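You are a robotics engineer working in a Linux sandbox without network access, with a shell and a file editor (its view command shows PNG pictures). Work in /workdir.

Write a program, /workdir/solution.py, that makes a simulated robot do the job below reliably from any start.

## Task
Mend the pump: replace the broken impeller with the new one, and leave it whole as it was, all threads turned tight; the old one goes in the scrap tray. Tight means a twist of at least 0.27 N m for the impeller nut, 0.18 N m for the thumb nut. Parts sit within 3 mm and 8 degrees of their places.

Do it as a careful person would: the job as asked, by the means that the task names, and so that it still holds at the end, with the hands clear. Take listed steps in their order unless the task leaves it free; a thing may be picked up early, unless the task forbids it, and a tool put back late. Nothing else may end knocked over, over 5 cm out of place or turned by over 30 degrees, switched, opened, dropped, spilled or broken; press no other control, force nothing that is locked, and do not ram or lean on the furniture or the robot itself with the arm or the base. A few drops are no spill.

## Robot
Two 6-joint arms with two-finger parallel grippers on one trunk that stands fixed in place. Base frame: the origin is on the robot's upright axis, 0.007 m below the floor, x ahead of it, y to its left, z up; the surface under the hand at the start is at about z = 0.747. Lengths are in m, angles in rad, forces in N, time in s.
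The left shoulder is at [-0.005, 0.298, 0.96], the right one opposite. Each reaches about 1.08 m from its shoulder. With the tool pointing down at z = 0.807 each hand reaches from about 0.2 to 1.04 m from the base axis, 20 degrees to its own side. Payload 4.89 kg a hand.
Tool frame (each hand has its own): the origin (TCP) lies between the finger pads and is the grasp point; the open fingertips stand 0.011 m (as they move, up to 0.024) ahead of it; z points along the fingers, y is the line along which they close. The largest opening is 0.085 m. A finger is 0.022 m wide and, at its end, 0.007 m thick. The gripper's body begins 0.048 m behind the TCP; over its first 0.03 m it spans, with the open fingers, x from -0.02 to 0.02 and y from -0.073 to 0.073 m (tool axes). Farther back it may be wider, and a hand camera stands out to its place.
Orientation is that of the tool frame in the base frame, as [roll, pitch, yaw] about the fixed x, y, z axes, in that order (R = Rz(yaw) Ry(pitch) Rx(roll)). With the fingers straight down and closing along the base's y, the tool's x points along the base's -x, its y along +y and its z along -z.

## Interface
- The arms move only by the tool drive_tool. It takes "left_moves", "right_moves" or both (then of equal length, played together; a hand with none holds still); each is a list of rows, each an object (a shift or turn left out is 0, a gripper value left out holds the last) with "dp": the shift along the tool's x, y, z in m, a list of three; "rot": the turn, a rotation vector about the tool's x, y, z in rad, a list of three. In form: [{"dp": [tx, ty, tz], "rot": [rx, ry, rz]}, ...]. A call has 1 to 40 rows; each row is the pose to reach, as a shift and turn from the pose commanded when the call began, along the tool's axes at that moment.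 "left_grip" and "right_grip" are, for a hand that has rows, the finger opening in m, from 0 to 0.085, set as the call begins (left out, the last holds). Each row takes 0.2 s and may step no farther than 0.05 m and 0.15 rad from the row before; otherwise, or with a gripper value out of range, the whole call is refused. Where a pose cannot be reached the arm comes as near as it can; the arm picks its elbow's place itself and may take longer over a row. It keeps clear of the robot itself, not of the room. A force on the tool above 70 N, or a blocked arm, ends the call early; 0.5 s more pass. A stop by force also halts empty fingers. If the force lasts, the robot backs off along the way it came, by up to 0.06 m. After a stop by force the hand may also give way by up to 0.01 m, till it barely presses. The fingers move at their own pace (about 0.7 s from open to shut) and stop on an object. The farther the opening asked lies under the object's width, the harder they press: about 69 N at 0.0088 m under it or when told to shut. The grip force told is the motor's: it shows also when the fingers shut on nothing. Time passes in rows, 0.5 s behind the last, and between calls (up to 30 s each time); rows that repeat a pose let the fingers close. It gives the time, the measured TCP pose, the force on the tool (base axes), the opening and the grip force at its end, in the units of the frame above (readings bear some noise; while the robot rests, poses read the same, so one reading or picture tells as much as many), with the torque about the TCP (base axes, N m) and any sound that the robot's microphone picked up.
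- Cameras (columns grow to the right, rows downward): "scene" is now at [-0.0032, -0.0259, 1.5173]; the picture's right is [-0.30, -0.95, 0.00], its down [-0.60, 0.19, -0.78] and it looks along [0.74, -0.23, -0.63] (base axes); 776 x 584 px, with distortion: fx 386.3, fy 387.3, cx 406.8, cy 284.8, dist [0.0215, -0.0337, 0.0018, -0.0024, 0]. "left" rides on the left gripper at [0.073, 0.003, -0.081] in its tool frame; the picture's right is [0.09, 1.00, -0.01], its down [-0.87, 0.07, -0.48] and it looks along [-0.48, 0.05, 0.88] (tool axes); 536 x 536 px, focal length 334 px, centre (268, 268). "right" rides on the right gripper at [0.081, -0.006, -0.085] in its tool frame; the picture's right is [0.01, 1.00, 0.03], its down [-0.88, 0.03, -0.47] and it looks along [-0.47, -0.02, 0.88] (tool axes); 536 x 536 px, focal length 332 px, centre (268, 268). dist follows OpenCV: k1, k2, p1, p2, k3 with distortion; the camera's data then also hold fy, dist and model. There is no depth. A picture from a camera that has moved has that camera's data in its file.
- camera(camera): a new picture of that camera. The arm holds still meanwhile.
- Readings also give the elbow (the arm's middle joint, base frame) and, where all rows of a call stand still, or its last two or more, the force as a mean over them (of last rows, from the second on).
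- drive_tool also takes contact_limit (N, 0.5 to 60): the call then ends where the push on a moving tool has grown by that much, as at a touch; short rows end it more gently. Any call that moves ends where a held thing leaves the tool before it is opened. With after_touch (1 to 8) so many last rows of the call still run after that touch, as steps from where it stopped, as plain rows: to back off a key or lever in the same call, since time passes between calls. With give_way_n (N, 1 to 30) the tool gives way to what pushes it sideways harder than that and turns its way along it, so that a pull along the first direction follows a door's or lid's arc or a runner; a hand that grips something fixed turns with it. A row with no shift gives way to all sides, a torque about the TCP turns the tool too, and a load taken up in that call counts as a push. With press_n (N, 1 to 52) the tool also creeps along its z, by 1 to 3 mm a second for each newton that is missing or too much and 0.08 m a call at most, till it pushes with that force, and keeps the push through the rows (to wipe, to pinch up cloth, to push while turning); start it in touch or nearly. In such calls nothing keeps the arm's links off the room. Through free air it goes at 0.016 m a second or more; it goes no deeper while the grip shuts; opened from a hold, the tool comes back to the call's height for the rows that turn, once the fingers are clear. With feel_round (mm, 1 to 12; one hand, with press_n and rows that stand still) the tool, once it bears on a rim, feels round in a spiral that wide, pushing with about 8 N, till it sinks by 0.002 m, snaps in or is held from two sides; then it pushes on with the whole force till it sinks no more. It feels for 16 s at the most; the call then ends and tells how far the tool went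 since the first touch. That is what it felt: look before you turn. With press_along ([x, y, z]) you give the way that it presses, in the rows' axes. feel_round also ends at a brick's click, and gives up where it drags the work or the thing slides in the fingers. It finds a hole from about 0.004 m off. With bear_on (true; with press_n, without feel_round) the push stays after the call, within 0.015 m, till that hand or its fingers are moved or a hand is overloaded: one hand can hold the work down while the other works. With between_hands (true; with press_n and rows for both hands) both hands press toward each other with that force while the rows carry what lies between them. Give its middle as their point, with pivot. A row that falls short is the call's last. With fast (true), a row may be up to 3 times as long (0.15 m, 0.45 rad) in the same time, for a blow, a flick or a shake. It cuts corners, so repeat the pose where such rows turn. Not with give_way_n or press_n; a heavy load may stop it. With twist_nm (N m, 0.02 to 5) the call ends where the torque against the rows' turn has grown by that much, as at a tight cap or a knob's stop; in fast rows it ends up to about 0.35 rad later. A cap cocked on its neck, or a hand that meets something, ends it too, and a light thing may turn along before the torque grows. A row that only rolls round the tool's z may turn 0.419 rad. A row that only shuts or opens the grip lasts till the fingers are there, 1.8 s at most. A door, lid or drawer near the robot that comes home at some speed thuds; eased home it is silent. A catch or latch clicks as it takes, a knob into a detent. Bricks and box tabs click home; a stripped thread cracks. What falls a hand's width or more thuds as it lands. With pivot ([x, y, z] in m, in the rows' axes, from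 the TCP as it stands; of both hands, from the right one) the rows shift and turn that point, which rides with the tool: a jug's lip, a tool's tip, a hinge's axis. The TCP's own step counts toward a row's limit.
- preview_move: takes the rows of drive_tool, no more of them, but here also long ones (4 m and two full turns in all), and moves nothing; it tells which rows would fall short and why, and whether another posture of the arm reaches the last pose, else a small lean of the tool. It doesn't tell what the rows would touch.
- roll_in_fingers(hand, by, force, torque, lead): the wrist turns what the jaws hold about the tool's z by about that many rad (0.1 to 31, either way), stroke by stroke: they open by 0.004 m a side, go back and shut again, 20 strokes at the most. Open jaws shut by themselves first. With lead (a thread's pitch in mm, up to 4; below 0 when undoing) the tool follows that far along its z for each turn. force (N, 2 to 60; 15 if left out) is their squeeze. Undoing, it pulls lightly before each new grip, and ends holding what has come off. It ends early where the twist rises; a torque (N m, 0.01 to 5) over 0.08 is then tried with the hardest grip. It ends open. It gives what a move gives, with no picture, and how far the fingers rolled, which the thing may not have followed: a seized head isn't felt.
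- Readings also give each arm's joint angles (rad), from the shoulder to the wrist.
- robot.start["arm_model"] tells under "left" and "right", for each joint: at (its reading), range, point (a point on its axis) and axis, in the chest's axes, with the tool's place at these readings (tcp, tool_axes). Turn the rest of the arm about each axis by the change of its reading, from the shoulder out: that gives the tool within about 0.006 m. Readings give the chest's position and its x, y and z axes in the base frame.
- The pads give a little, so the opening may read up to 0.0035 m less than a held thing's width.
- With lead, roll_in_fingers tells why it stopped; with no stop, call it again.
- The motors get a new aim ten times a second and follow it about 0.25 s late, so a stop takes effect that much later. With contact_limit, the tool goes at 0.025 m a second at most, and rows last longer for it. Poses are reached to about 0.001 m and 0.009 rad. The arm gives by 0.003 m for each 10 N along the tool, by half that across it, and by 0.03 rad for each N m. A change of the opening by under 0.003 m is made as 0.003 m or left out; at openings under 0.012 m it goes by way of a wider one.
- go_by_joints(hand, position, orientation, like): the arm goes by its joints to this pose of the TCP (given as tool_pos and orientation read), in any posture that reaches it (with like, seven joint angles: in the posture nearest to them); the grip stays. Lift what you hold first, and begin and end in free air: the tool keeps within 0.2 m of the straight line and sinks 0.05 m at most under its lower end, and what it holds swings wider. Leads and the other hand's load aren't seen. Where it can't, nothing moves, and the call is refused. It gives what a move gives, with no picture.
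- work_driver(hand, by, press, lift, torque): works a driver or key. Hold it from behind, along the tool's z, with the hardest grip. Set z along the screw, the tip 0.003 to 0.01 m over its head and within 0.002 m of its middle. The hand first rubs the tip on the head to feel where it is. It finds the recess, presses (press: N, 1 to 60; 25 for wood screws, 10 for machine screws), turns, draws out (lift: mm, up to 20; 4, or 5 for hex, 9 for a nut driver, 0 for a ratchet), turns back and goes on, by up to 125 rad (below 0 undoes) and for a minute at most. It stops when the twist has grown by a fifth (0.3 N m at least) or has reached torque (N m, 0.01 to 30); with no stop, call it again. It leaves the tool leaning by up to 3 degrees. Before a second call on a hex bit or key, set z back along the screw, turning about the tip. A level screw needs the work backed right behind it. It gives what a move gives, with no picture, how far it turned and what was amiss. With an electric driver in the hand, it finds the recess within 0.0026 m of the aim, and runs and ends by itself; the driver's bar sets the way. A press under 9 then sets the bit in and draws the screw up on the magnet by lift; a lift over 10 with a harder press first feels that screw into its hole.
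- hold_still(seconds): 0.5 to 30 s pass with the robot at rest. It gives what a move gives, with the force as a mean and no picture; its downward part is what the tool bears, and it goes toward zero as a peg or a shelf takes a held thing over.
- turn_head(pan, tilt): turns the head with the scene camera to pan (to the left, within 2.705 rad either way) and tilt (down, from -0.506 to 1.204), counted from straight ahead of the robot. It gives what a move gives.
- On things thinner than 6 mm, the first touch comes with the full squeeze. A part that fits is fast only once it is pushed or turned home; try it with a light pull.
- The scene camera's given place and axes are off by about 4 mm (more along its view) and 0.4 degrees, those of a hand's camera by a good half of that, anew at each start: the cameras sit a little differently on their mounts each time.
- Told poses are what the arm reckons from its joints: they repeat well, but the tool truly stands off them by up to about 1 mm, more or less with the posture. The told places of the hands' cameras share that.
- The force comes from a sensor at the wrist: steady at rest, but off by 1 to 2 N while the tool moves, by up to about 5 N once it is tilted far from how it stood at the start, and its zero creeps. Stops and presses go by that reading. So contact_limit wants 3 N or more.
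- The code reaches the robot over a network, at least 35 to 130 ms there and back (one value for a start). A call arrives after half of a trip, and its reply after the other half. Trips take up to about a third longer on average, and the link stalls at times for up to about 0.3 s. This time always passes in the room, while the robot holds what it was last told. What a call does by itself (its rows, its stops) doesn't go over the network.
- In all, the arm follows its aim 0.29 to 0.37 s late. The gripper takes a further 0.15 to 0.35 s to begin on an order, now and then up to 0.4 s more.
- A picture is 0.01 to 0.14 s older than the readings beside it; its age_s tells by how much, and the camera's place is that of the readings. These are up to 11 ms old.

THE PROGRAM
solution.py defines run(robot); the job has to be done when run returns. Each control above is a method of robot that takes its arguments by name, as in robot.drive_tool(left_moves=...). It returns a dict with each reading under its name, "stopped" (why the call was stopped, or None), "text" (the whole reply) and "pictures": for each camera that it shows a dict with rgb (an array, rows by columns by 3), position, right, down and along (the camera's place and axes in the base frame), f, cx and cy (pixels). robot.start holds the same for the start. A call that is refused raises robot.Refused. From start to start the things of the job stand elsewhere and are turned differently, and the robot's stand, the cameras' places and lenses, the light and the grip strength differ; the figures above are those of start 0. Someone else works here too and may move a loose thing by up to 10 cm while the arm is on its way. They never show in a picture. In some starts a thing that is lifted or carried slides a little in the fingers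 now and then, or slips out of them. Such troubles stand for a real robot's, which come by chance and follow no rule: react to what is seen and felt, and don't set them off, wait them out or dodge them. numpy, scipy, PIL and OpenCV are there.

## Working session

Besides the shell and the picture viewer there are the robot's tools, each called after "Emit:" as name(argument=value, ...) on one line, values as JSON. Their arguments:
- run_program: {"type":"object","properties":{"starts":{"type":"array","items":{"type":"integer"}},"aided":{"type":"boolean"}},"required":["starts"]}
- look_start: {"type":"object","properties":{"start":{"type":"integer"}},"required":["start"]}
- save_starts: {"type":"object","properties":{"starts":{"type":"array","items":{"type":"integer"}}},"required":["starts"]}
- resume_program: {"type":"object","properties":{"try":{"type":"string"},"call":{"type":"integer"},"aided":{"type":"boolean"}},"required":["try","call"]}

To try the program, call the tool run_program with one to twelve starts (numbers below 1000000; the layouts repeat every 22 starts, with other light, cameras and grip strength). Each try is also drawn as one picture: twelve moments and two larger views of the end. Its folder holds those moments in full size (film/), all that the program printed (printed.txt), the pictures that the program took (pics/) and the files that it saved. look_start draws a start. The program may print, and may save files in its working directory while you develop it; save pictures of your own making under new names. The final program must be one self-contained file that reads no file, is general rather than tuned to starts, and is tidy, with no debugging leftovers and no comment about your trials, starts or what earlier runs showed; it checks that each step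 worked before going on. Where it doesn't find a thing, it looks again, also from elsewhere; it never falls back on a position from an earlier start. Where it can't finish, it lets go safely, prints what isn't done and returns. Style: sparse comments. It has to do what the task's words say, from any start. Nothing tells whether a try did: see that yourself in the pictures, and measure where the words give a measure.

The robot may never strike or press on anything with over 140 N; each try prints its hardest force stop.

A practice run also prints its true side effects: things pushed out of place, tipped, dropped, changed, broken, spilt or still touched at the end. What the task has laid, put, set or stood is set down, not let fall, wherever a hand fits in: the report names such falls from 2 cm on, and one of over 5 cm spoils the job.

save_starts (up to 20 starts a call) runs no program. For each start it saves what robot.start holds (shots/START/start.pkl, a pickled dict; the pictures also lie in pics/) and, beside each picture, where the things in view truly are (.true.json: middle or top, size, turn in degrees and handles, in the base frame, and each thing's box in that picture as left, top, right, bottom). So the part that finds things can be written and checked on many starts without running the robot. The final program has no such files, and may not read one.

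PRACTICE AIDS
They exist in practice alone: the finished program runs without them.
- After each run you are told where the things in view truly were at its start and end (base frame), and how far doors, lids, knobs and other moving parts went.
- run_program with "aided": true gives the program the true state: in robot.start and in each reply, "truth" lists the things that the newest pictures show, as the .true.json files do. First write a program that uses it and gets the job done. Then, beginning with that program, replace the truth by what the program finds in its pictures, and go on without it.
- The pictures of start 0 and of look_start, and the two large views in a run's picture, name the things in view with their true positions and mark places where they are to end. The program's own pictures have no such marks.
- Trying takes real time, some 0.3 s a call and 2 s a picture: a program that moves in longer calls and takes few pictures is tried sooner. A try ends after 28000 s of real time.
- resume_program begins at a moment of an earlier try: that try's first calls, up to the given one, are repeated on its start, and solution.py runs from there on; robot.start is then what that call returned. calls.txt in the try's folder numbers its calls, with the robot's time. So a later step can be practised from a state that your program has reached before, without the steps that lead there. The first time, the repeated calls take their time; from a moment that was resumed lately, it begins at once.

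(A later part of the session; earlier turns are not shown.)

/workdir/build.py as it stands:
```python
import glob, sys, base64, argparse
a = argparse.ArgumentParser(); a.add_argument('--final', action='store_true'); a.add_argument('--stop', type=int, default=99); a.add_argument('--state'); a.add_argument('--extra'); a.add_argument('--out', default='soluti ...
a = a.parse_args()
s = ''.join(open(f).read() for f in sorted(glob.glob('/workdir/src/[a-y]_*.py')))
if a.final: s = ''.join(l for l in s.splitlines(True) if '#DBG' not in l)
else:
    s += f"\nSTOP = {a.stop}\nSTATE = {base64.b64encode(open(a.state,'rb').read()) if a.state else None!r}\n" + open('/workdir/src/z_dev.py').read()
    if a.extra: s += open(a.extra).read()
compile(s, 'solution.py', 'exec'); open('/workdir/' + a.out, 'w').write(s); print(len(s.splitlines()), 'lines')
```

View /workdir/tmp/a.png

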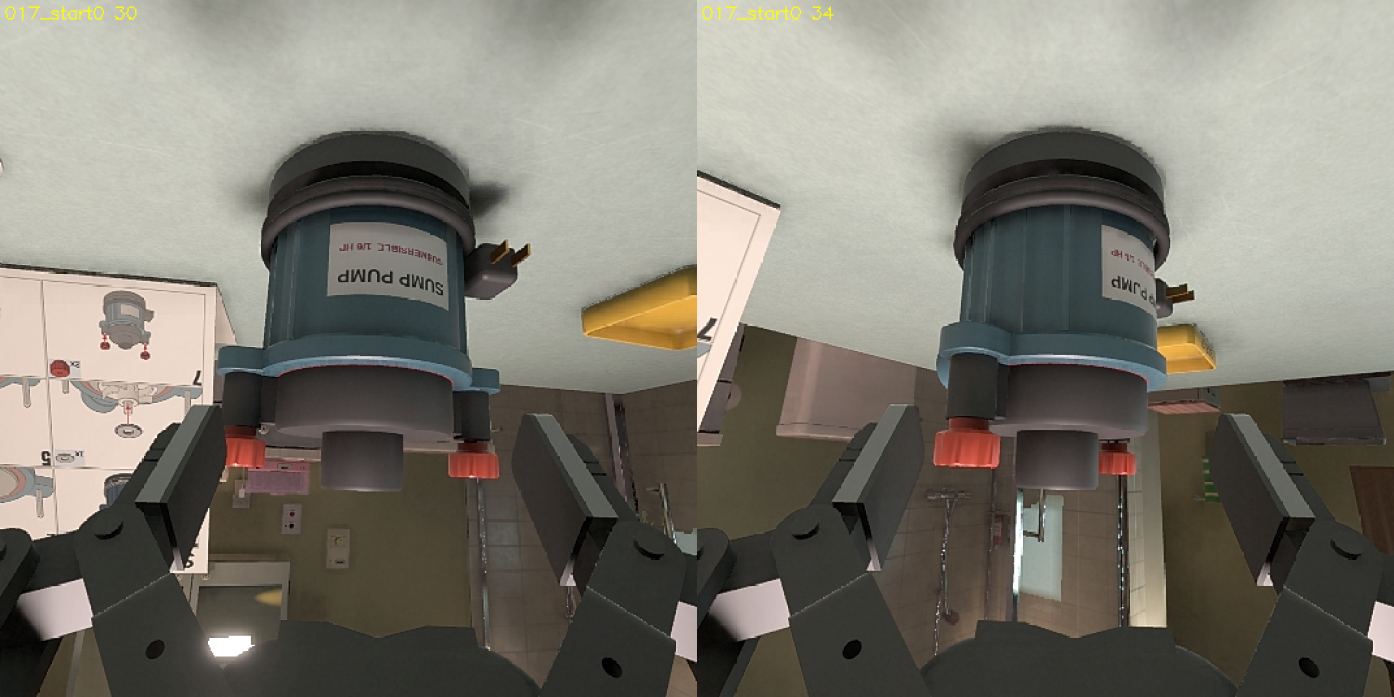

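```bash
cd /workdir && wc -l src/*.py build.py && cat src/a_head.py src/b_shapes.py src/c_vision.py
```

```text
   61 src/a_head.py
   72 src/b_shapes.py
  179 src/c_vision.py
  102 src/d_parts.py
  149 src/e_hand.py
  636 src/f_job.py
   57 src/z_dev.py
    9 build.py
 1265 total
"""Replace the impeller of a sump pump: strip it, swap the impeller, rebuild it and tighten it."""
from collections import namedtuple
from itertools import combinations

import cv2
import numpy as np
from scipy.optimize import least_squares
from scipy.spatial.transform import Rotation

MM = 0.001
UP = np.array([0.0, 0.0, 1.0])


class Trouble(Exception):
    """A step cannot be finished."""


def spin(yaw):
    c, s = np.cos(yaw), np.sin(yaw)
    return np.array([[c, -s, 0.0], [s, c, 0.0], [0.0, 0.0, 1.0]])


def turned(vector):
    return Rotation.from_rotvec(vector).as_matrix()


def rotvec(rot):
    return Rotation.from_matrix(rot).as_rotvec()


def facing(yaw, lean=0.0):
    """The tool pointing down with its camera at the back, the fingertips swung forward by lean."""
    return spin(yaw) @ turned([0, -lean, 0]) @ np.diag([-1.0, 1.0, -1.0])


def wrap(angle, period=2 * np.pi):
    return (angle + period / 2) % period - period / 2


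def norm(v):
    return np.linalg.norm(v, axis=-1)


def unit(v):
    return v / np.maximum(norm(v), 1e-12)[..., None]


def at(xy, z):
    return np.array([xy[0], xy[1], z], float)


def heading(v):
    return float(np.arctan2(v[1], v[0]))


def grid(reach, step):
    line = np.arange(-round(reach / step), round(reach / step) + 1) * step
    x, y = np.meshgrid(line, line)
    return np.stack([x, y, 0 * x], -1)


class Pose(namedtuple('Pose', 'pos rot scale', defaults=(np.eye(3), 1.0))):
    def world(self, points):
        return self.pos + self.scale * np.asarray(points) @ self.rot.T

    def local(self, points):
        return (points - self.pos) @ self.rot / self.scale

    def moved(self, by):
        return Pose(self.pos + by[:3], turned(by[3:]) @ self.rot, self.scale)

    def carrying(self, inner):
        return Pose(self.world(inner.pos), self.rot @ inner.rot, self.scale * inner.scale)

    def relative(self, other):
        return Pose(self.local(other.pos), self.rot.T @ other.rot, other.scale / self.scale)

    @property
    def yaw(self):
        return heading(np.cross(self.rot[:, 1], UP))


FREEDOMS = np.diag([MM, MM, MM, 0.02, 0.02, 0.02])


class Shape:
    """Upright cylinders (y, radius, foot, top) and further circular edges (y, radius, height), in mm."""

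    def __init__(self, cylinders, circles=()):
        self.cylinders = np.array(cylinders, float).reshape(-1, 4) * MM
        self.circles = np.array(circles, float).reshape(-1, 3) * MM
        self.top = self.cylinders[:, 3].max()
        self.radius = (np.abs(self.cylinders[:, 0]) + self.cylinders[:, 1]).max()

    def plus(self, other, seat):
        _, y, z = seat
        return Shape(np.r_[self.cylinders, other.cylinders + [y, 0, z, z]] / MM,
                     np.r_[self.circles, other.circles + [y, 0, z]] / MM)

    def outline(self, eye):
        points, tangents = [], []
        for y, r, z in np.r_[self.circles, self.cylinders[:, [0, 1, 2]], self.cylinders[:, [0, 1, 3]]]:
            radial = ring(int(np.clip(r / MM * 4, 20, 90)))
            points.append([0, y, z] + r * radial)
            tangents.append(np.cross(UP, radial))
        for y, r, foot, top in self.cylinders:
            away = np.array([eye[0], eye[1] - y, 0.0])
            heights = np.arange(foot + 1.5 * MM, top - MM, 1.5 * MM)[:, None]
            if norm(away) > 1.2 * r:
                for side in (-1, 1):
                    points.append([0, y, 0] + r * spin(side * np.arccos(r / norm(away))) @ unit(away) + heights * UP)
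                    tangents.append(0 * heights + UP)
        return np.vstack(points), np.vstack(tangents)

    def hides(self, points, eye):
        ray = eye - points + 1e-12
        a = (ray[..., :2] ** 2).sum(-1)
        hidden = np.zeros(points.shape[:-1], bool)
        for y, r, foot, top in self.cylinders:
            off = points[..., :2] - [0, y]
            b = (off * ray[..., :2]).sum(-1) / a
            root = np.sqrt(np.maximum(b * b - ((off ** 2).sum(-1) - (r - 0.05 * MM) ** 2) / a, 0))
            low, high = (foot - points[..., 2]) / ray[..., 2], (top - points[..., 2]) / ray[..., 2]
            enter = np.maximum(np.maximum(-b - root, np.minimum(low, high)), 0)
            hidden |= np.minimum(np.minimum(root - b, np.maximum(low, high)), 1) > enter + 1e-4
        return hidden


def ring(count):
    angles = np.arange(count) * 2 * np.pi / count
    return np.stack([np.cos(angles), np.sin(angles), 0 * angles], -1)


class View:
    """A picture with its camera; a hand's picture also knows where the fingers are."""

    def __init__(self, picture, fix=np.zeros(6), tool=None, gap=0.085):
        self.rgb = cv2.GaussianBlur(picture['rgb'].astype(np.float32), (0, 0), 0.7)
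        self.told = camera_pose(picture)
        self.focal = np.array([picture['f'], picture.get('fy', picture['f'])])
        self.centre = np.array([picture['cx'], picture['cy']]) - 0.5
        self.dist = np.array(picture.get('dist', np.zeros(5)), float)
        self.tool, self.gap = tool, gap
        self.blockers = []
        self.correct(fix)
        light = cv2.GaussianBlur(self.rgb.mean(2), (0, 0), 2)[..., None] + 20
        self.slope = [cv2.Sobel(self.rgb, cv2.CV_32F, *d) / (8 * light) for d in ((1, 0), (0, 1))]
        r, g, b = np.moveaxis(np.log(self.rgb + 6), -1, 0)
        rough = cv2.GaussianBlur(np.hypot(norm(self.slope[0]), norm(self.slope[1])), (0, 0), 2.5 if tool else 1)
        self.tones = np.dstack([(r + g + b) / 3, r - g, g - b, rough])
        self.tones -= self.table_tone()

    def correct(self, fix):
        self.pos = self.told.pos + self.told.rot @ fix[:3]
        self.rot = self.told.rot @ turned(fix[3:])

    def table_tone(self):
        h, w = self.rgb.shape[:2]
        part = np.s_[:int(0.6 * h)] if self.tool else np.s_[int(0.45 * h):int(0.65 * h), w // 3:2 * w // 3]
        tones = self.tones[part].reshape(-1, 4)
        tones = tones[tones[:, 3] <= np.median(tones[:, 3])]
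        return np.median(tones[tones[:, 0] >= np.median(tones[:, 0])], axis=0)

    def project(self, points):
        q = (points - self.pos) @ self.rot
        xy = q[..., :2] / np.maximum(q[..., 2:], 1e-3)
        if self.dist.any():
            k1, k2, p1, p2, k3 = self.dist
            x, y = xy[..., 0], xy[..., 1]
            r2 = np.minimum(x * x + y * y, 2.0)
            k = 1 + r2 * (k1 + r2 * (k2 + r2 * k3))
            xy = np.stack([x * k + 2 * p1 * x * y + p2 * (r2 + 2 * x * x),
                           y * k + 2 * p2 * x * y + p1 * (r2 + 2 * y * y)], -1)
        return xy * self.focal + self.centre

    def on_plane(self, pixels, z):
        xy = (np.reshape(pixels, (-1, 1, 2)) - self.centre) / self.focal
        xy = cv2.undistortPoints(xy, np.eye(3), self.dist)[:, 0]
        rays = np.c_[xy, np.ones(len(xy))] @ self.rot.T
        return self.pos + rays * (z - self.pos[2]) / np.minimum(rays[:, 2:], -1e-3)

    def sample(self, image, pixels):
        flat = pixels.reshape(-1, 2).astype(np.float32)
        rows = np.resize(flat, (len(flat) // 1024 + 1, 1024, 2))
        values = cv2.remap(image, rows, None, cv2.INTER_LINEAR, borderMode=cv2.BORDER_CONSTANT)
        return values.reshape(len(rows) * 1024, -1)[:len(flat)].reshape(pixels.shape[:-1] + image.shape[2:])

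    def shows(self, points, bodies=()):
        pixels = self.project(points)
        seen = ((pixels > 4) & (pixels < np.array(self.rgb.shape[1::-1]) - 5)).all(-1)
        for shape, pose in list(bodies) + self.blockers:
            seen &= ~shape.hides(pose.local(points), pose.local(self.pos))
        if self.tool:
            eye, local = self.tool.local(self.pos), self.tool.local(points)
            for low, high in finger_boxes(self.gap):
                a, b = (low - local) / (eye - local + 1e-12), (high - local) / (eye - local + 1e-12)
                seen &= np.maximum(np.minimum(a, b).max(-1), 0) > np.minimum(np.maximum(a, b).min(-1), 1)
        return seen

    def edges(self, shape, pose):
        """The visible edge points of a shape, in its own frame, with their normals in the picture."""
        points, tangents = shape.outline(pose.local(self.pos))
        seen = self.shows(pose.world(points), [(shape, pose)])
        points, tangents = points[seen], tangents[seen]
        along = self.project(pose.world(points + 1e-4 * tangents)) - self.project(pose.world(points))
        return points, unit(along[:, ::-1] * [1, -1])

    def edge_score(self, pixels, normals):
        gx, gy = (self.sample(g, pixels) for g in self.slope)
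        across = norm(gx * normals[..., :1] + gy * normals[..., 1:])
        along = norm(gx * normals[..., 1:] - gy * normals[..., :1])
        return np.maximum(across - along, 0) / (across + 0.06)

    def nearest_edges(self, pixels, normals, reach):
        """How far along each normal the picture's edge lies, and how clear it is."""
        steps = np.arange(-reach - 1, reach + 1.01, 0.5)
        line = pixels[:, None] + steps[:, None] * normals[:, None]
        side = (normals[:, ::-1] * [1, -1])[:, None]
        colours = sum(self.sample(self.rgb, line + k * side) for k in (-1, 0, 1)) / 3
        slope = norm(colours[:, 2:] - colours[:, :-2]) / (colours.mean((1, 2))[:, None] + 20)
        before, mid, after = slope[:, :-2], slope[:, 1:-1], slope[:, 2:]
        steps = steps[2:-2]
        merit = ((mid >= before) & (mid > after)) * mid / (mid + 0.1)
        best = np.arange(len(mid)), (merit * np.exp(-(steps / reach) ** 2)).argmax(1)
        offset = steps[best[1]] + 0.25 * ((after - before) / np.maximum(2 * mid - before - after, 1e-6))[best]
        return np.clip(offset, -reach, reach), np.clip((merit[best] - 0.17) / 0.25, 0, 1)

    def tint(self, points):
        """Brightness, redness, yellowness and roughness at these places, against the table's."""
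        return self.sample(self.tones, self.project(points))


def camera_pose(picture):
    u, _, vt = np.linalg.svd(np.array([picture['right'], picture['down'], picture['along']], float).T)
    return Pose(np.array(picture['position'], float), u @ vt)


def tip_length(gap):
    return float(np.interp(gap, [0, 0.01, 0.02, 0.026, 0.04, 0.06, 0.085],
                           [0.024, 0.0244, 0.0243, 0.0239, 0.0226, 0.0191, 0.0113]))


def finger_boxes(gap):
    tip, half = tip_length(gap), gap / 2
    boxes = [([-0.04, -0.075, -0.07], [0.022, 0.075, -0.046])]
    for wide, inner, outer, end in ((0.0125, -0.001, 0.009, 0.001), (0.0125, 0.0, 0.016, -0.008),
                                    (0.021, -0.002, 0.04, -0.034)):
        boxes.append(([-wide, half + inner, -0.05], [wide, half + outer, tip + end]))
        boxes.append(([-wide, -half - outer, -0.05], [wide, -half - inner, tip + end]))
    return np.array(boxes)


def match(view, shape, pose, reach):
    points, normals = view.edges(shape, pose)
    if len(points) < 12:
        return np.zeros((0, 3)), np.zeros((0, 2)), np.zeros((0, 2)), np.zeros(0)
    pixels = view.project(pose.world(points))
    offset, weight = view.nearest_edges(pixels, normals, reach)
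    return points, normals, pixels + offset[:, None] * normals, weight


def misfit(view, pose, matched):
    points, normals, found, _ = matched
    return ((view.project(pose.world(points)) - found) * normals).sum(1)


def quality(view, shape, pose):
    """The share of a shape's visible outline that the picture bears out."""
    matched = match(view, shape, pose, 3)
    return float((matched[3] * (np.abs(misfit(view, pose, matched)) < 1.2)).sum() / max(len(matched[3]), 25))


def support(view, shape, pose):
    points, normals = view.edges(shape, pose)
    return view.edge_score(view.project(pose.world(points)), normals).mean() if len(points) >= 12 else 0.0


def refine(view, shape, pose, free, reaches=(4, 3, 2.5, 2)):
    """Fit a pose to the picture's edges; each row of free is a shift and turn that may change."""
    for reach in reaches:
        matched = match(view, shape, pose, reach)
        if matched[3].sum() < 8:
            break
        pose = pose.moved(least_squares(
            lambda x: np.r_[matched[3] * misfit(view, pose.moved(x @ free), matched), 0.1 * x],
            np.zeros(len(free)), loss='cauchy', f_scale=0.2 * reach, max_nfev=12).x @ free)
    return pose


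def search(view, shape, pose, reach, yaws=(0.0,)):
    """The level shift and turn of a pose that puts most of the outline on edges."""
    pixel = norm(pose.pos + UP * shape.top - view.pos) / view.focal[0]
    shifts = grid(reach, max(1.5 * pixel, reach / 60)).reshape(-1, 3)
    best = (-1.0, pose)
    for yaw in yaws:
        trial = pose.moved([0, 0, 0, 0, 0, yaw])
        points, normals = view.edges(shape, trial)
        if len(points) >= 12:
            some = np.s_[::1 + len(points) // 160]
            score = view.edge_score(view.project(trial.world(points[some]) + shifts[:, None]), normals[some]).mean(1)
            if score.max() > best[0]:
                best = (score.max(), trial.moved([*shifts[score.argmax()], 0, 0, 0]))
    return best[1]


def track(view, shape, pose, reach=5 * MM, yaws=None):
    """Find an upright shape near a pose; with yaws, its turn too."""
    pose = search(view, shape, pose, reach, (0.0,) if yaws is None else yaws)
    pose = refine(view, shape, pose, FREEDOMS[[0, 1] if yaws is None else [0, 1, 5]])
    return pose, quality(view, shape, pose)
```

```bash
cd /workdir && cat src/d_parts.py src/e_hand.py
```

```text
class Kind(namedtuple('Kind', 'name shape blob colour grip depth pitch torque', defaults=(0, 0, 0, 0))):
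    """colour: ranges of brightness, redness, yellowness and roughness; grip: the width of what the fingers take;
    depth: how far the fingertips go below the top."""

    def likeness(self, tint):
        low, high = np.array(self.colour, float).T[:, :tint.shape[-1]]
        inside = np.minimum((tint - low) / (0.5 * abs(low) + 0.03), (high - tint) / (0.5 * abs(high) + 0.03))
        return np.clip(inside + 0.5, 0, 1).prod(-1)


STUD = 62.5
ANY = (-9, 9)
BODY = Shape([(0, 56.5, 101.9, 111), (0, 38.4, 112, 116.2), (0, 10.9, 116.2, 122.3), (0, 3.8, 122.3, 159),
              (STUD, 2.85, 111.3, 148.3), (-STUD, 2.85, 111.3, 148.3)], [(0, 47.35, 112)])
WHEEL = Shape([(0, 28.3, 0, 2.3), (0, 9.9, 2.3, 22)], [(0, 4.4, 22)])
LID = Shape([(0, 46.3, 0, 23.6), (0, 21, 31.2, 53.4), (STUD, 9.9, 0, 26.3), (-STUD, 9.9, 0, 26.3)],
            [(0, 17.05, 53.4), (STUD, 5.05, 26.3), (-STUD, 5.05, 26.3)])
THUMB = Kind('thumb nut', Shape([(0, 8.1, 0, 5.5), (0, 12.2, 5.5, 18)], [(0, 3.2, 18)]), 0.013,
             [ANY, (0.48, 9), (-0.5, 0.9), ANY], 0.0255, 0.009, 1.0 * MM, 0.30)
BRASS = Kind('impeller nut', Shape([(0, 12.25, 0, 12)], [(0, 4.2, 12)]), 0.013,
             [ANY, (0.13, 0.75), (0.42, 9), ANY], 0.025, 0.009, 1.25 * MM, 0.42)
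WASHER = Kind('washer', Shape([(0, 12.7, 0, 3.1)], [(0, 4.9, 3.1)]), 0.013,
              [ANY, (0.01, 0.34), (-0.3, 0.3), (0.03, 9)], 0.0255, 0.005)
OLD = Kind('broken impeller', WHEEL, 0.028, [(-9, -0.45), (0.2, 0.8), (0.14, 0.8), ANY], 0.02, 0.008)
NEW = Kind('new impeller', WHEEL, 0.028, [(-1.7, 9), (0.01, 0.28), (-0.25, 0.25), (0.03, 9)], 0.02, 0.008)
COVER = Kind('cover', LID, 0.048, [(-9, -0.65), (0.02, 0.32), (-0.25, 0.22), ANY], 0.042, 0.016)
TRAY = Kind('scrap tray', None, 0.055, [ANY, (0.0, 0.75), (0.48, 9), ANY])


def blurred(image, sigma):
    return cv2.GaussianBlur(image.astype(np.float32), (0, 0), sigma, borderType=cv2.BORDER_CONSTANT)


class Plan:
    """A picture laid onto a level plane, with its colours taken against the bare table nearby."""

    def __init__(self, view, z):
        reach, self.step = (0.3, 2 * MM) if view.tool else (0.75, 3 * MM)
        self.cells = view.on_plane(view.centre, z)[0] + grid(reach, self.step)
        self.seen = view.shows(self.cells)
        tint = self.tint = view.tint(self.cells)
        for limits in ([0.8, 0.2, 0.2, 0.06], [0.6, 0.1, 0.12, 0.03]):
            self.bare = self.seen & (np.abs(self.tint) < limits).all(-1)
            wide = 0.04 / self.step
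            self.tint = tint - blurred(tint * self.bare[..., None], wide) / (blurred(self.bare, wide)[..., None] + 0.01)

    def spots(self, kind, count=8):
        """Likely places of a kind of thing, as (score, place), the best first."""
        like = kind.likeness(self.tint) * self.seen
        size = kind.blob / self.step
        around = blurred(self.bare, 2 * size + 0.01 / self.step) / (blurred(self.seen, 2 * size + 0.01 / self.step) + 0.01)
        score = (blurred(like, 0.6 * size) - 1.2 * blurred(like, 1.8 * size)) * (around + 0.1)
        peaks = (score == cv2.dilate(score, np.ones((2 * int(size) + 1,) * 2))) & (score > 0.02)
        return sorted(zip(score[peaks], self.cells[peaks]), key=lambda spot: -spot[0])[:count]


def colour_match(view, kind, pose):
    """How well the part's widest face shows its colour."""
    _, radius, _, top = kind.shape.cylinders[kind.shape.cylinders[:, 1].argmax()]
    points = pose.world(0.72 * radius * ring(24) + top * UP)
    points = points[view.shows(points)]
    return float(kind.likeness(view.tint(points)[:, :3]).mean()) if len(points) else 0.0


def pumps_seen(view, table):
    """Poses of whatever shows as two red nuts with a dark cover between them, the likeliest first."""
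    found = []
    for (one, a), (other, b) in combinations(Plan(view, table + 0.146).spots(THUMB), 2):
        middle, line = (a + b) / 2, (a - b) * np.sign(a[1] - b[1] + 1e-9)
        if 0.095 < norm(line) < 0.15 and np.median(view.tint(middle + 0.025 * ring(12))[:, 0]) < -0.5:
            found.append((min(one, other), Pose(at(middle, table), spin(heading(line) - np.pi / 2), 0.96)))
    return [pose for _, pose in sorted(found, key=lambda pair: -pair[0])]


def fit_jointly(views, shape, guesses, model, count):
    """Fit one pose to several pictures; model(x) gives the pose and further residuals."""
    x = np.zeros(count)
    for reach in (3, 3, 2.5, 2):
        matches = [match(view, shape, guess, reach) for view, guess in zip(views, guesses)]

        def residuals(x):
            pose, priors = model(x)
            return np.concatenate([m[3] * misfit(view, pose, m) for view, m in zip(views, matches)] + [priors])

        x = least_squares(residuals, x, loss='soft_l1', f_scale=0.15 * reach, max_nfev=25).x
        guesses = [model(x)[0]] * len(views)
    return x


def calibrate(views, shape, pose, guesses):
    """The error of a hand camera's mounting and the pose of a shape of known size, from pictures all round it."""
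    units = np.repeat([MM, 0.002], 3)

    def model(x):
        for view in views:
            view.correct(x[:6] * units)
        return pose.moved(x[6:] @ FREEDOMS[[0, 1, 5]]), 0.5 * x[:6]

    x = fit_jointly(views, shape, guesses, model, 9)
    return x[:6] * units, model(x)[0]


ROLL_LIMIT = 2.9


class Hand:
    """One arm. Rows count from the commanded pose, which is kept here as aim."""

    def __init__(self, robot, side, readings):
        self.robot, self.side, self.readings = robot, side, readings
        model = readings['arm_model'][side]
        self.shoulder = np.add(readings['chest position'], model['point'][0])
        self.aim = self.pose
        self.sense = np.sign(self.aim.rot[:, 2] @ model['axis'][-1])
        self.fix = np.zeros(6)
        self.load = self.held = None
        self.parked = False

    def read(self, name):
        return np.array(self.readings[f'{self.side}_{name}'], float)

    @property
    def pose(self):
        return Pose(self.read('tool_pos'), Rotation.from_euler('xyz', self.read('orientation')).as_matrix())

    @property
    def roll(self):
        return self.sense * self.read('joint angles')[-1]

    @property
    def gap(self):
        return float(self.read('finger_gap'))

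    @property
    def holding(self):
        return self.read('grasp_force') > 4 and self.gap > 2 * MM

    def strain(self, pos, rot=facing(0)):
        """How far a pose lies beyond the arm's easy reach."""
        return norm(pos - 0.24 * rot[:, 2] - self.shoulder) - 0.89

    def roll_at(self, pos, rot):
        swing = heading(pos - self.shoulder) - heading(self.aim.pos - self.shoulder)
        return wrap(self.roll + swing - Pose(pos, rot).yaw + self.aim.yaw), swing

    def view(self):
        view = View(self.robot.camera(camera=self.side)['pictures'][self.side], self.fix, self.pose, self.gap)
        if self.load:
            view.blockers = [(self.load.kind.shape, view.tool.carrying(self.held))]
        keep(view, self)  #DBG
        return view

    def rest(self):
        self.readings.update(self.robot.hold_still(seconds=0.5))

    def drive(self, places, turns, grip=None, **options):
        options[f'{self.side}_moves'] = [{'dp': self.aim.local(place).tolist(), 'rot': turn.tolist()}
                                         for place, turn in zip(places, turns)]
        if grip is not None:
            options[f'{self.side}_grip'] = float(np.clip(grip, 0, 0.085))
        self.readings.update(self.robot.drive_tool(**options))
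        stopped = self.readings['stopped']
        if stopped or 'press_n' in options:
            way = unit(places[-1] - self.aim.pos) if stopped and norm(turns[-1]) < 0.03 else UP
            on_line = self.aim.pos + way * (way @ (self.pose.pos - self.aim.pos))
            self.aim = Pose(on_line if norm(on_line - self.pose.pos) < 2 * MM else self.pose.pos,
                            self.aim.rot if norm(turns[-1]) < 0.03 else self.pose.rot)
        else:
            self.aim = Pose(places[-1], self.aim.rot @ turned(turns[-1]))
        self.parked = False
        trace(self, options)  #DBG
        if self.load and (stopped or not self.holding):
            self.check_load()
        return stopped

    def check_load(self):
        if not self.holding or 'left the tool' in self.readings['text']:
            self.rest()
            if not self.holding:
                part, self.load = self.load, None
                part.pose, part.dropped = self.pose.carrying(self.held), True
                raise Trouble(f'the {part.kind.name} slipped out of the fingers')

    def resync(self):
        """In free air the measured pose shows where the commanded one has drifted to."""
        error = np.r_[self.pose.pos - self.aim.pos, rotvec(self.pose.rot @ self.aim.rot.T)]
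        self.aim = self.aim.moved(error * (0.5 if norm(error[:3]) < 3 * MM and norm(error[3:]) < 0.03 else 1))

    def go(self, pos, rot=None, step=0.04, **options):
        """Move through free air; true if a touch ended it."""
        rot = self.aim.rot if rot is None else rot
        for _ in range(6):
            start = self.aim
            roll, swing = self.roll_at(pos, rot)
            turn = self.roll + swing - roll
            tilt = rotvec(start.rot.T @ spin(-turn) @ rot)
            count = int(max(norm(pos - start.pos) / step, (abs(turn) + norm(tilt)) / 0.14)) + 1
            shares = np.arange(1, min(count, 40 if abs(turn) < 2.5 else 20) + 1) / count
            stopped = self.drive([start.pos + t * (pos - start.pos) for t in shares],
                                 [rotvec(start.rot.T @ spin(t * turn) @ start.rot @ turned(t * tilt)) for t in shares],
                                 **options)
            if stopped and 'left the tool' not in stopped:
                if 'contact_limit' in options:
                    return True
                raise Trouble(f'the {self.side} arm was stopped')
            if not stopped and shares[-1] == 1:
                self.resync()
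                if norm(self.pose.pos - pos) < 0.012 and norm(rotvec(self.pose.rot.T @ rot)) < 0.1:
                    return False
                break
        raise Trouble(f'the {self.side} arm fell short')

    def settle(self, pos, rot):
        for _ in range(3):
            if norm((self.pose.pos - pos)[:2]) > 0.35 * MM:
                self.go(pos, rot)

    def work(self, pos, roll=0.0, step=0.004, pace=0.41, **options):
        """Shift and roll round the tool's axis (clockwise from above), also under load."""
        count = min(int(max(norm(pos - self.aim.pos) / step, abs(roll) / pace)) + 1, 40)
        shares = np.arange(1, count + 1)[:, None] / count
        return self.drive(self.aim.pos + shares * (pos - self.aim.pos), shares * roll * UP, **options)

    def roll_to(self, roll, pos=None):
        if abs(roll - self.roll) > 0.02 or pos is not None:
            self.work(self.aim.pos if pos is None else pos, roll - self.roll)
            self.resync()

    def grip(self, gap):
        self.work(self.aim.pos, grip=gap)

    def release(self, gap):
        self.load = None
        for _ in range(3):
            self.grip(gap)
            if not self.holding:
                break

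    def lower(self, depth, step=1.2 * MM):
        """Go down gently; true if something was met."""
        return self.go(self.aim.pos - depth * UP, step=step, contact_limit=3)

    def park(self):
        if not self.parked:
            rest = self.shoulder + [0.39, 0.18 * np.sign(self.shoulder[1]), 0.09]
            if self.aim.pos[2] < rest[2] - 0.085:
                self.go(at(self.aim.pos, rest[2] - 0.08))
            self.go(rest, facing(0))
            self.parked = True
```

```bash
cd /workdir && sed -n 1,330p src/f_job.py
```

```text
PUMP_TOP = 0.1654
HOVER = 0.06
# Balls (x, y, z, radius in the tool frame) that enclose the gripper and its camera.
GRIPPER = np.array([[0, 0.035, -0.02, 0.02], [0, -0.035, -0.02, 0.02], [0, 0.045, -0.055, 0.028],
                    [0, -0.045, -0.055, 0.028], [0, 0, -0.09, 0.042], [0, 0, -0.13, 0.045], [0, 0, -0.18, 0.05],
                    [0.08, 0, -0.095, 0.035]])


class Part:
    def __init__(self, kind, y, z, mounted=True):
        self.kind, self.seat, self.mounted = kind, np.array([0, y, z]) * MM, mounted
        self.peg = np.array([0, y, 148.3 if y else 159]) * MM
        self.pose = None
        self.dropped = False


class Bench:
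    """What is known of the table and the things on it, and the ways to look at them."""

    def __init__(self, robot):
        self.robot = robot
        readings = dict(robot.start)
        self.hands = [Hand(robot, side, readings) for side in ('left', 'right')]
        self.head = readings['head pan, tilt']
        self.table = 0.745
        self.hand = self.pump = self.tray = None
        self.thumbs = [Part(THUMB, y, 138.3) for y in (STUD, -STUD)]
        self.cover, self.nut, self.washer = Part(COVER, 0, 112), Part(BRASS, 0, 147.4), Part(WASHER, 0, 144.3)
        self.old, self.new = Part(OLD, 0, 122.3), Part(NEW, 0, 122.3, mounted=False)
        self.parts = self.thumbs + [self.cover, self.nut, self.washer, self.old, self.new]

    def pump_shape(self, without=None):
        shape = BODY
        for part in self.parts[:3] if self.cover.mounted and without is not self.cover else self.parts:
            if part.mounted and part is not without:
                shape = shape.plus(part.kind.shape, part.seat)
        return shape

    def obstacles(self, without=None):
        """Upright cylinders (x, y, radius, height above the table) round the known things."""
        things = [[*self.pump.world([x, y, 0])[:2], r, h] for x, y, r, h in
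                  ((0, 0, 0.064, PUMP_TOP), (0, 0.063, 0.016, 0.158), (0, -0.063, 0.016, 0.158), (0.065, 0, 0.022, 0.11))]
        things += [[*part.pose.pos[:2], part.kind.shape.radius, part.kind.shape.top] for part in self.parts
                   if part.pose and not part.mounted and part is not without]
        if self.tray is not None and without is not self.old:
            things.append([*self.tray[:2], 0.08, 0.028])
        return np.array(things)

    def room(self, tool, part):
        balls, things = tool.world(GRIPPER[:, :3])[:, None], self.obstacles(part)
        beside = np.maximum(norm(balls[..., :2] - things[:, :2]) - things[:, 2], 0)
        above = np.maximum(balls[..., 2] - self.table - things[:, 3], 0)
        return (np.minimum(np.hypot(beside, above).min(1), balls[:, 0, 2] - self.table) - GRIPPER[:, 3]).min()

    def posture(self, hand, places, part=None):
        """The turn of the tool, as upright as may be, with reach and room at these places; and its cost."""
        def cost(yaw, lean):
            rot = facing(yaw, lean)
            return 0.04 * abs(yaw) + lean + sum(20 * max(hand.strain(place, rot), 0)
                                                + 40 * max(0.008 - self.room(Pose(place, rot), part), 0)
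                                                for place in places)

        best = min((cost(yaw, lean), yaw, lean) for yaw in np.arange(-10, 11) * 0.2 for lean in np.arange(7) * 0.1)
        return facing(*best[1:]), best[0]

    def travel(self, hand, pos, rot, grip=None):
        for other in self.hands:
            if other is not hand:
                other.park()
        start = hand.aim
        if norm((pos - start.pos)[:2]) > 0.02 or norm(rotvec(start.rot.T @ rot)) > 0.3:
            near = norm(np.linspace(start.pos, pos, 30)[:, :2] - self.pump.pos[:2]).min() < 0.185
            hang = max(hand.held.pos[2], 0.024) if hand.load else 0.024
            height = self.table + (PUMP_TOP * self.pump.scale if near else 0.055) + hang + 0.014
            if start.pos[2] < height - 2 * MM:
                hand.go(at(start.pos, height))
            if pos[2] < height - 2 * MM:
                hand.go(at(pos, height), rot, grip=grip)
        hand.go(pos, rot, grip=grip)

    def look_at(self, hand, point, distance=HOVER, part=None, grip=None):
        rot, _ = self.posture(hand, [point + 0.03 * UP], part)
        pos = point - distance * rot[:, 2]
        pos = pos - max(hand.strain(pos, rot) - 0.012, 0) * 1.1 * unit(at(pos - hand.shoulder, 0))
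        self.travel(hand, pos, rot, grip)
        return hand.view()

    def scene_views(self):
        """Pictures from the head: as it is, then with the arms out of the way and the head turned."""
        for attempt, pan in enumerate((0, 0, -0.3, 0.3)):
            if attempt:
                for hand in self.hands:
                    hand.park()
                self.robot.turn_head(pan=self.head[0] + pan, tilt=self.head[1])
            view = View(self.robot.camera(camera='scene')['pictures']['scene'])
            keep(view)  #DBG
            yield view

    def free_spot(self, part, hands):
        """A bare place on the table near the pump that these hands reach."""
        radius = part.kind.shape.radius
        for view in self.scene_views():
            plan = Plan(view, self.table)
            _, patches = cv2.connectedComponents(cv2.erode(plan.bare.astype(np.uint8), None))
            away = norm(plan.cells - self.pump.pos)
            table = patches == np.bincount(patches[away < 0.25], minlength=2)[1:].argmax() + 1
            table = cv2.morphologyEx(table.astype(np.uint8), cv2.MORPH_CLOSE, np.ones((5, 5)))
            cells = plan.cells[(cv2.distanceTransform(table, cv2.DIST_L2, 3) * plan.step > radius + 0.025)
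                               & (away > max(0.2, radius + 0.15)) & (away < 0.45)]
            things = self.obstacles(part)
            good = (norm(cells[:, None, :2] - things[:, :2]) - things[:, 2]).min(1) > radius + 0.05
            good &= cells[:, 0] < self.pump.pos[0] - 0.08
            for hand in hands:
                good &= (hand.strain(cells + 0.22 * UP) < -0.02) & (cells[:, 0] > hand.shoulder[0] + 0.33)
            if good.any():
                return cells[good][norm(cells[good] - self.pump.pos + [0.2, 0, 0]).argmin()]
        raise Trouble('there is no free place on the table')

    def height_on_seat(self, views, part):
        """How far above its seat a part shows on the pump, or None if it is not there."""
        shape, seat = part.kind.shape, self.pump.carrying(Pose(part.seat))
        for view in views:
            view.blockers = [(self.pump_shape(part), self.pump)]
        trials = [seat.moved([0, 0, rise, 0, 0, 0]) for rise in np.arange(-1.5, 11 if part.kind.pitch else 4.1, 0.5) * MM]
        scores = [sum(support(view, shape, trial) for view in views) for trial in trials]
        best = trials[np.argmax(scores)]
        clear = np.mean([quality(view, shape, best) for view in views])
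        colour = np.mean([colour_match(view, part.kind, best) for view in views])
        note('seat', part.kind.name, 'rise', (best.pos - seat.pos)[2] / MM, 'q', clear, 'col', colour)  #DBG
        for view in views:
            view.blockers = []
        return (best.pos - seat.pos)[2] if clear > 0.38 and colour > 0.4 else None

    def inspect_pump(self, point, roll=np.pi / 2, height=HOVER, grip=None):
        """Hover over a point of the pump and fix its pose from two opposite sides; ends at the given roll."""
        hand = self.hand
        for attempt in range(4):
            rolls = np.clip(roll - np.copysign(np.pi, roll), -ROLL_LIMIT, ROLL_LIMIT), roll
            pos = self.pump.world(point) + height * UP
            self.travel(hand, pos, facing(hand.roll_at(pos, facing(0))[0] - np.clip(rolls[0], -0.5, 0.5)), grip)
            views = []
            for turn in rolls:
                hand.roll_to(turn)
                views.append(hand.view())
            shape, before = self.pump_shape(), self.pump
            guesses = [track(view, shape, before, 6 * MM, np.radians([-3, -1.5, 0, 1.5, 3]))[0] for view in views]
            free = FREEDOMS[[0, 1, 5]]
            pose = before.moved(fit_jointly(views, shape, guesses, lambda x: (before.moved(x @ free), 0.1 * x), 3) @ free)
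            clear = np.mean([quality(view, shape, pose) for view in views])
            note('pump', pose.pos / MM, np.degrees(pose.yaw), 'moved', (pose.pos - before.pos) / MM, 'q', clear, [(g.pos - pose.pos)[:2] / MM for g in guesses])  #DBG
            if clear > 0.42:
                self.pump = pose
                if norm(pose.world(point) - before.world(point)) < 0.008:
                    return views
            else:
                self.seek_pump(0.09 + 0.05 * attempt)
        raise Trouble('the pump does not show clearly')

    def seek_pump(self, distance):
        shape = self.pump_shape()
        view = self.look_at(self.hand, self.pump.world([0, 0, PUMP_TOP]), distance)
        pose = search(view, shape, self.pump, 0.12)
        pose, clear = track(view, shape, pose, 6 * MM, np.radians(np.arange(-60, 61, 2)))
        note('seek', pose.pos / MM, clear)  #DBG
        if clear > 0.38:
            self.pump = pose

    def spot_part(self, view, part, near=None):
        """The best sighting of a part standing on the table, or None."""
        kind, best = part.kind, (0.45, None)
        places = [place for _, place in Plan(view, self.table + kind.shape.top / 2).spots(kind, 4)]
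        for place in places + ([] if near is None else [near]):
            twins = [other.pose.pos for other in self.parts if other.kind is kind and other is not part
                     and other.pose and not other.mounted]
            if any(norm((place - twin)[:2]) < 0.015 for twin in twins):
                continue
            pose = Pose(at(place, self.table), spin(part.pose.yaw if part.pose else 0), self.pump.scale)
            pose = search(view, kind.shape, pose, 0.008 + 0.3 * kind.blob)
            pose, clear = track(view, kind.shape, pose, 2 * MM, np.radians(np.arange(-88, 90, 2)) if kind is COVER else None)
            colour = colour_match(view, kind, pose)
            note('  cand', kind.name, pose.pos / MM, 'q', clear, 'col', colour)  #DBG
            if colour > 0.4 and clear > best[0]:
                best = (clear, pose)
        return best[1]

    def places_to_look(self, part):
        if part.pose:
            yield part.pose.pos, HOVER
            yield part.pose.pos, 0.2
        for view in self.scene_views():
            for _, place in Plan(view, self.table + part.kind.shape.top / 2).spots(part.kind, 3):
                if norm((place - self.pump.pos)[:2]) < 0.5 and min(hand.strain(place) for hand in self.hands) < 0.12:
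                    yield place, 0.16
        for offset in 0.15 * ring(6):
            yield self.pump.pos + offset, 0.29

    def best_hand(self, places):
        return min(self.hands, key=lambda hand: (max(0, *(hand.strain(place) for place in places)), hand is not self.hand))

    def find(self, part, hand=None):
        """Find a loose part and end with a hand hovering right over it; gives that hand."""
        grip, top = part.kind.grip + 0.02, part.kind.shape.top * self.pump.scale
        for place, distance in self.places_to_look(part):
            for _ in range(4):
                point = at(place, self.table + top)
                eye = hand or self.best_hand([point + 0.03 * UP])
                pose = self.spot_part(self.look_at(eye, point, distance, part, grip), part, place)
                if pose is None:
                    break
                part.pose = pose
                if distance == HOVER and norm((pose.pos - place)[:2]) < 0.015:
                    part.dropped = False
                    return eye
                place, distance = pose.pos, HOVER
        raise Trouble(f'the {part.kind.name} is nowhere to be seen')

    def find_tray(self):
        for view in self.scene_views():
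            spots = Plan(view, self.table + 0.014).spots(TRAY, 1)
            if spots and spots[0][0] > 0.25:
                self.tray = spots[0][1]
                return
        raise Trouble('the scrap tray is nowhere to be seen')


class Job(Bench):
    def __init__(self, robot):
        super().__init__(robot)
        self.home = None

    def steps(self):
        steps = [('find the pump', self.survey, ())]
        steps += [(f'take off the {part.kind.name}', self.remove, (part,)) for part in self.parts[:5]]
        steps.append(('put the broken impeller in the scrap tray', self.scrap, (self.old,)))
        steps += [(f'fit the {part.kind.name}', self.mount, (part,))
                  for part in (self.new, self.washer, self.nut, self.cover, *self.thumbs)]
        return steps + [('leave the pump where it stood', self.put_back, ())]

    def touch(self, point, doubt):
        """The height of the surface at a point, felt with the fingertips."""
        hand = self.hand
        rot, _ = self.posture(hand, [point + 0.04 * UP])
        tips = tip_length(0.024) * rot[:, 2] - 0.011 * norm(rot[:2, 2]) * UP
        self.travel(hand, point - tips + doubt * UP, rot, 0.024)
        hand.grip(0.024)
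        if not hand.lower(2 * doubt, 1.6 * MM):
            raise Trouble('the fingertips met no surface')
        height = (hand.pose.pos + tips)[2]
        hand.go(hand.aim.pos + 0.02 * UP)
        note('touch', height / MM)  #DBG
        return height

    def pump_strain(self, hand, shift=0.0):
        return max(hand.strain(self.pump.world(part.seat) + shift + 0.07 * UP) for part in self.thumbs)

    def survey(self):
        for hand in self.hands:
            hand.park()
        self.pump = next((pose for view in self.scene_views() for pose in pumps_seen(view, self.table)), None)
        if self.pump is None:
            raise Trouble('the pump is nowhere to be seen')
        self.find_tray()
        hand = self.hand = min(self.hands, key=self.pump_strain)
        self.table = self.touch(self.free_spot(self.new, [hand]), 0.028)
        for _ in range(4):
            seen = pumps_seen(self.look_at(hand, at(self.pump.pos, self.table + PUMP_TOP), 0.08, grip=0.06), self.table)
            if not seen:
                raise Trouble('the pump is not where it was seen')
            self.pump = track(hand.view(), self.pump_shape(), seen[0], 0.008, [0])[0]
            top = self.touch(self.pump.world([0, 0, PUMP_TOP]), 0.018)
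            self.pump = self.pump._replace(scale=(top - self.table) / PUMP_TOP)
            note('scale', self.pump.scale, 'strain', self.pump_strain(hand))  #DBG
            if self.pump_strain(hand) < 0.008:
                return self.calibrate()
            self.draw_pump_near()
        raise Trouble('the pump stays out of reach')

    def calibrate(self):
        hand, shape, views = self.hand, self.pump_shape(), []
        self.travel(hand, self.pump.world([0, 0, PUMP_TOP]) + 0.05 * UP, facing(0), 0.085)
        for roll in np.array([3, 1, -1, -3]) * np.pi / 4:
            hand.roll_to(roll)
            views.append(hand.view())
        guesses = [track(view, shape, self.pump, 0.014, np.radians([-3, 0, 3]))[0] for view in views]
        fix, pose = calibrate(views, shape, self.pump, guesses)
        clear = np.mean([quality(view, shape, pose) for view in views])
        note('fix', fix / MM, pose.pos / MM, np.degrees(pose.yaw), 'q', clear)  #DBG
        if clear < 0.5:
            raise Trouble('the pump does not show clearly')
        hand.fix, self.pump = fix, pose

    def draw_pump_near(self):
        shifts = [shift for shift in grid(0.25, 0.01).reshape(-1, 3) if self.pump_strain(self.hand, shift) < -0.01
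                  and abs(shift[1]) <= -0.5 * shift[0]]
        if not shifts:
            raise Trouble('the pump is out of reach')
        if self.home is None:
            self.home = self.pump.pos
        self.carry_pump(min(shifts, key=lambda shift: norm(shift)
                            + 5 * max(0.19 - norm((self.pump.pos + shift - self.tray)[:2]), 0)))

    def carry_pump(self, shift):
        """Lift the closed pump by its neck just clear of the table and shift it."""
        hand, neck = self.hand, self.pump.world([0, 0, PUMP_TOP])
        rot, _ = self.posture(hand, [neck + 0.04 * UP, neck + shift + 0.04 * UP])
        self.travel(hand, neck - 0.05 * rot[:, 2], rot, COVER.grip + 0.02)
        self.pump = track(hand.view(), self.pump_shape(), self.pump, 0.01, [0])[0]
        self.clasp(hand, self.cover, self.pump.carrying(Pose(self.cover.seat)), rot)
        hand.grip(0)
        start, level = hand.aim.pos, hand.pose.pos[2]
        for rise in np.arange(6, 17, 2) * MM:
            hand.work(start + rise * UP, step=2 * MM)
            if hand.pose.pos[2] > level + 1.5 * MM:
                break
        if hand.holding:
            hand.work(hand.aim.pos + shift, contact_limit=25)
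        hand.work(at(hand.aim.pos, start[2]), step=1.5 * MM)
        self.pump = self.pump.moved([*(hand.aim.pos - start)[:2], 0, 0, 0, 0])
        hand.release(COVER.grip + 0.016)
        hand.go(hand.aim.pos - 0.04 * rot[:, 2])

    def put_back(self):
        for _ in range(3):
            if self.home is None or norm(self.home - self.pump.pos) < 0.015:
                return
            self.carry_pump(self.home - self.pump.pos)
            self.seek_pump(0.07)
        raise Trouble('the pump does not come back to its place')
```

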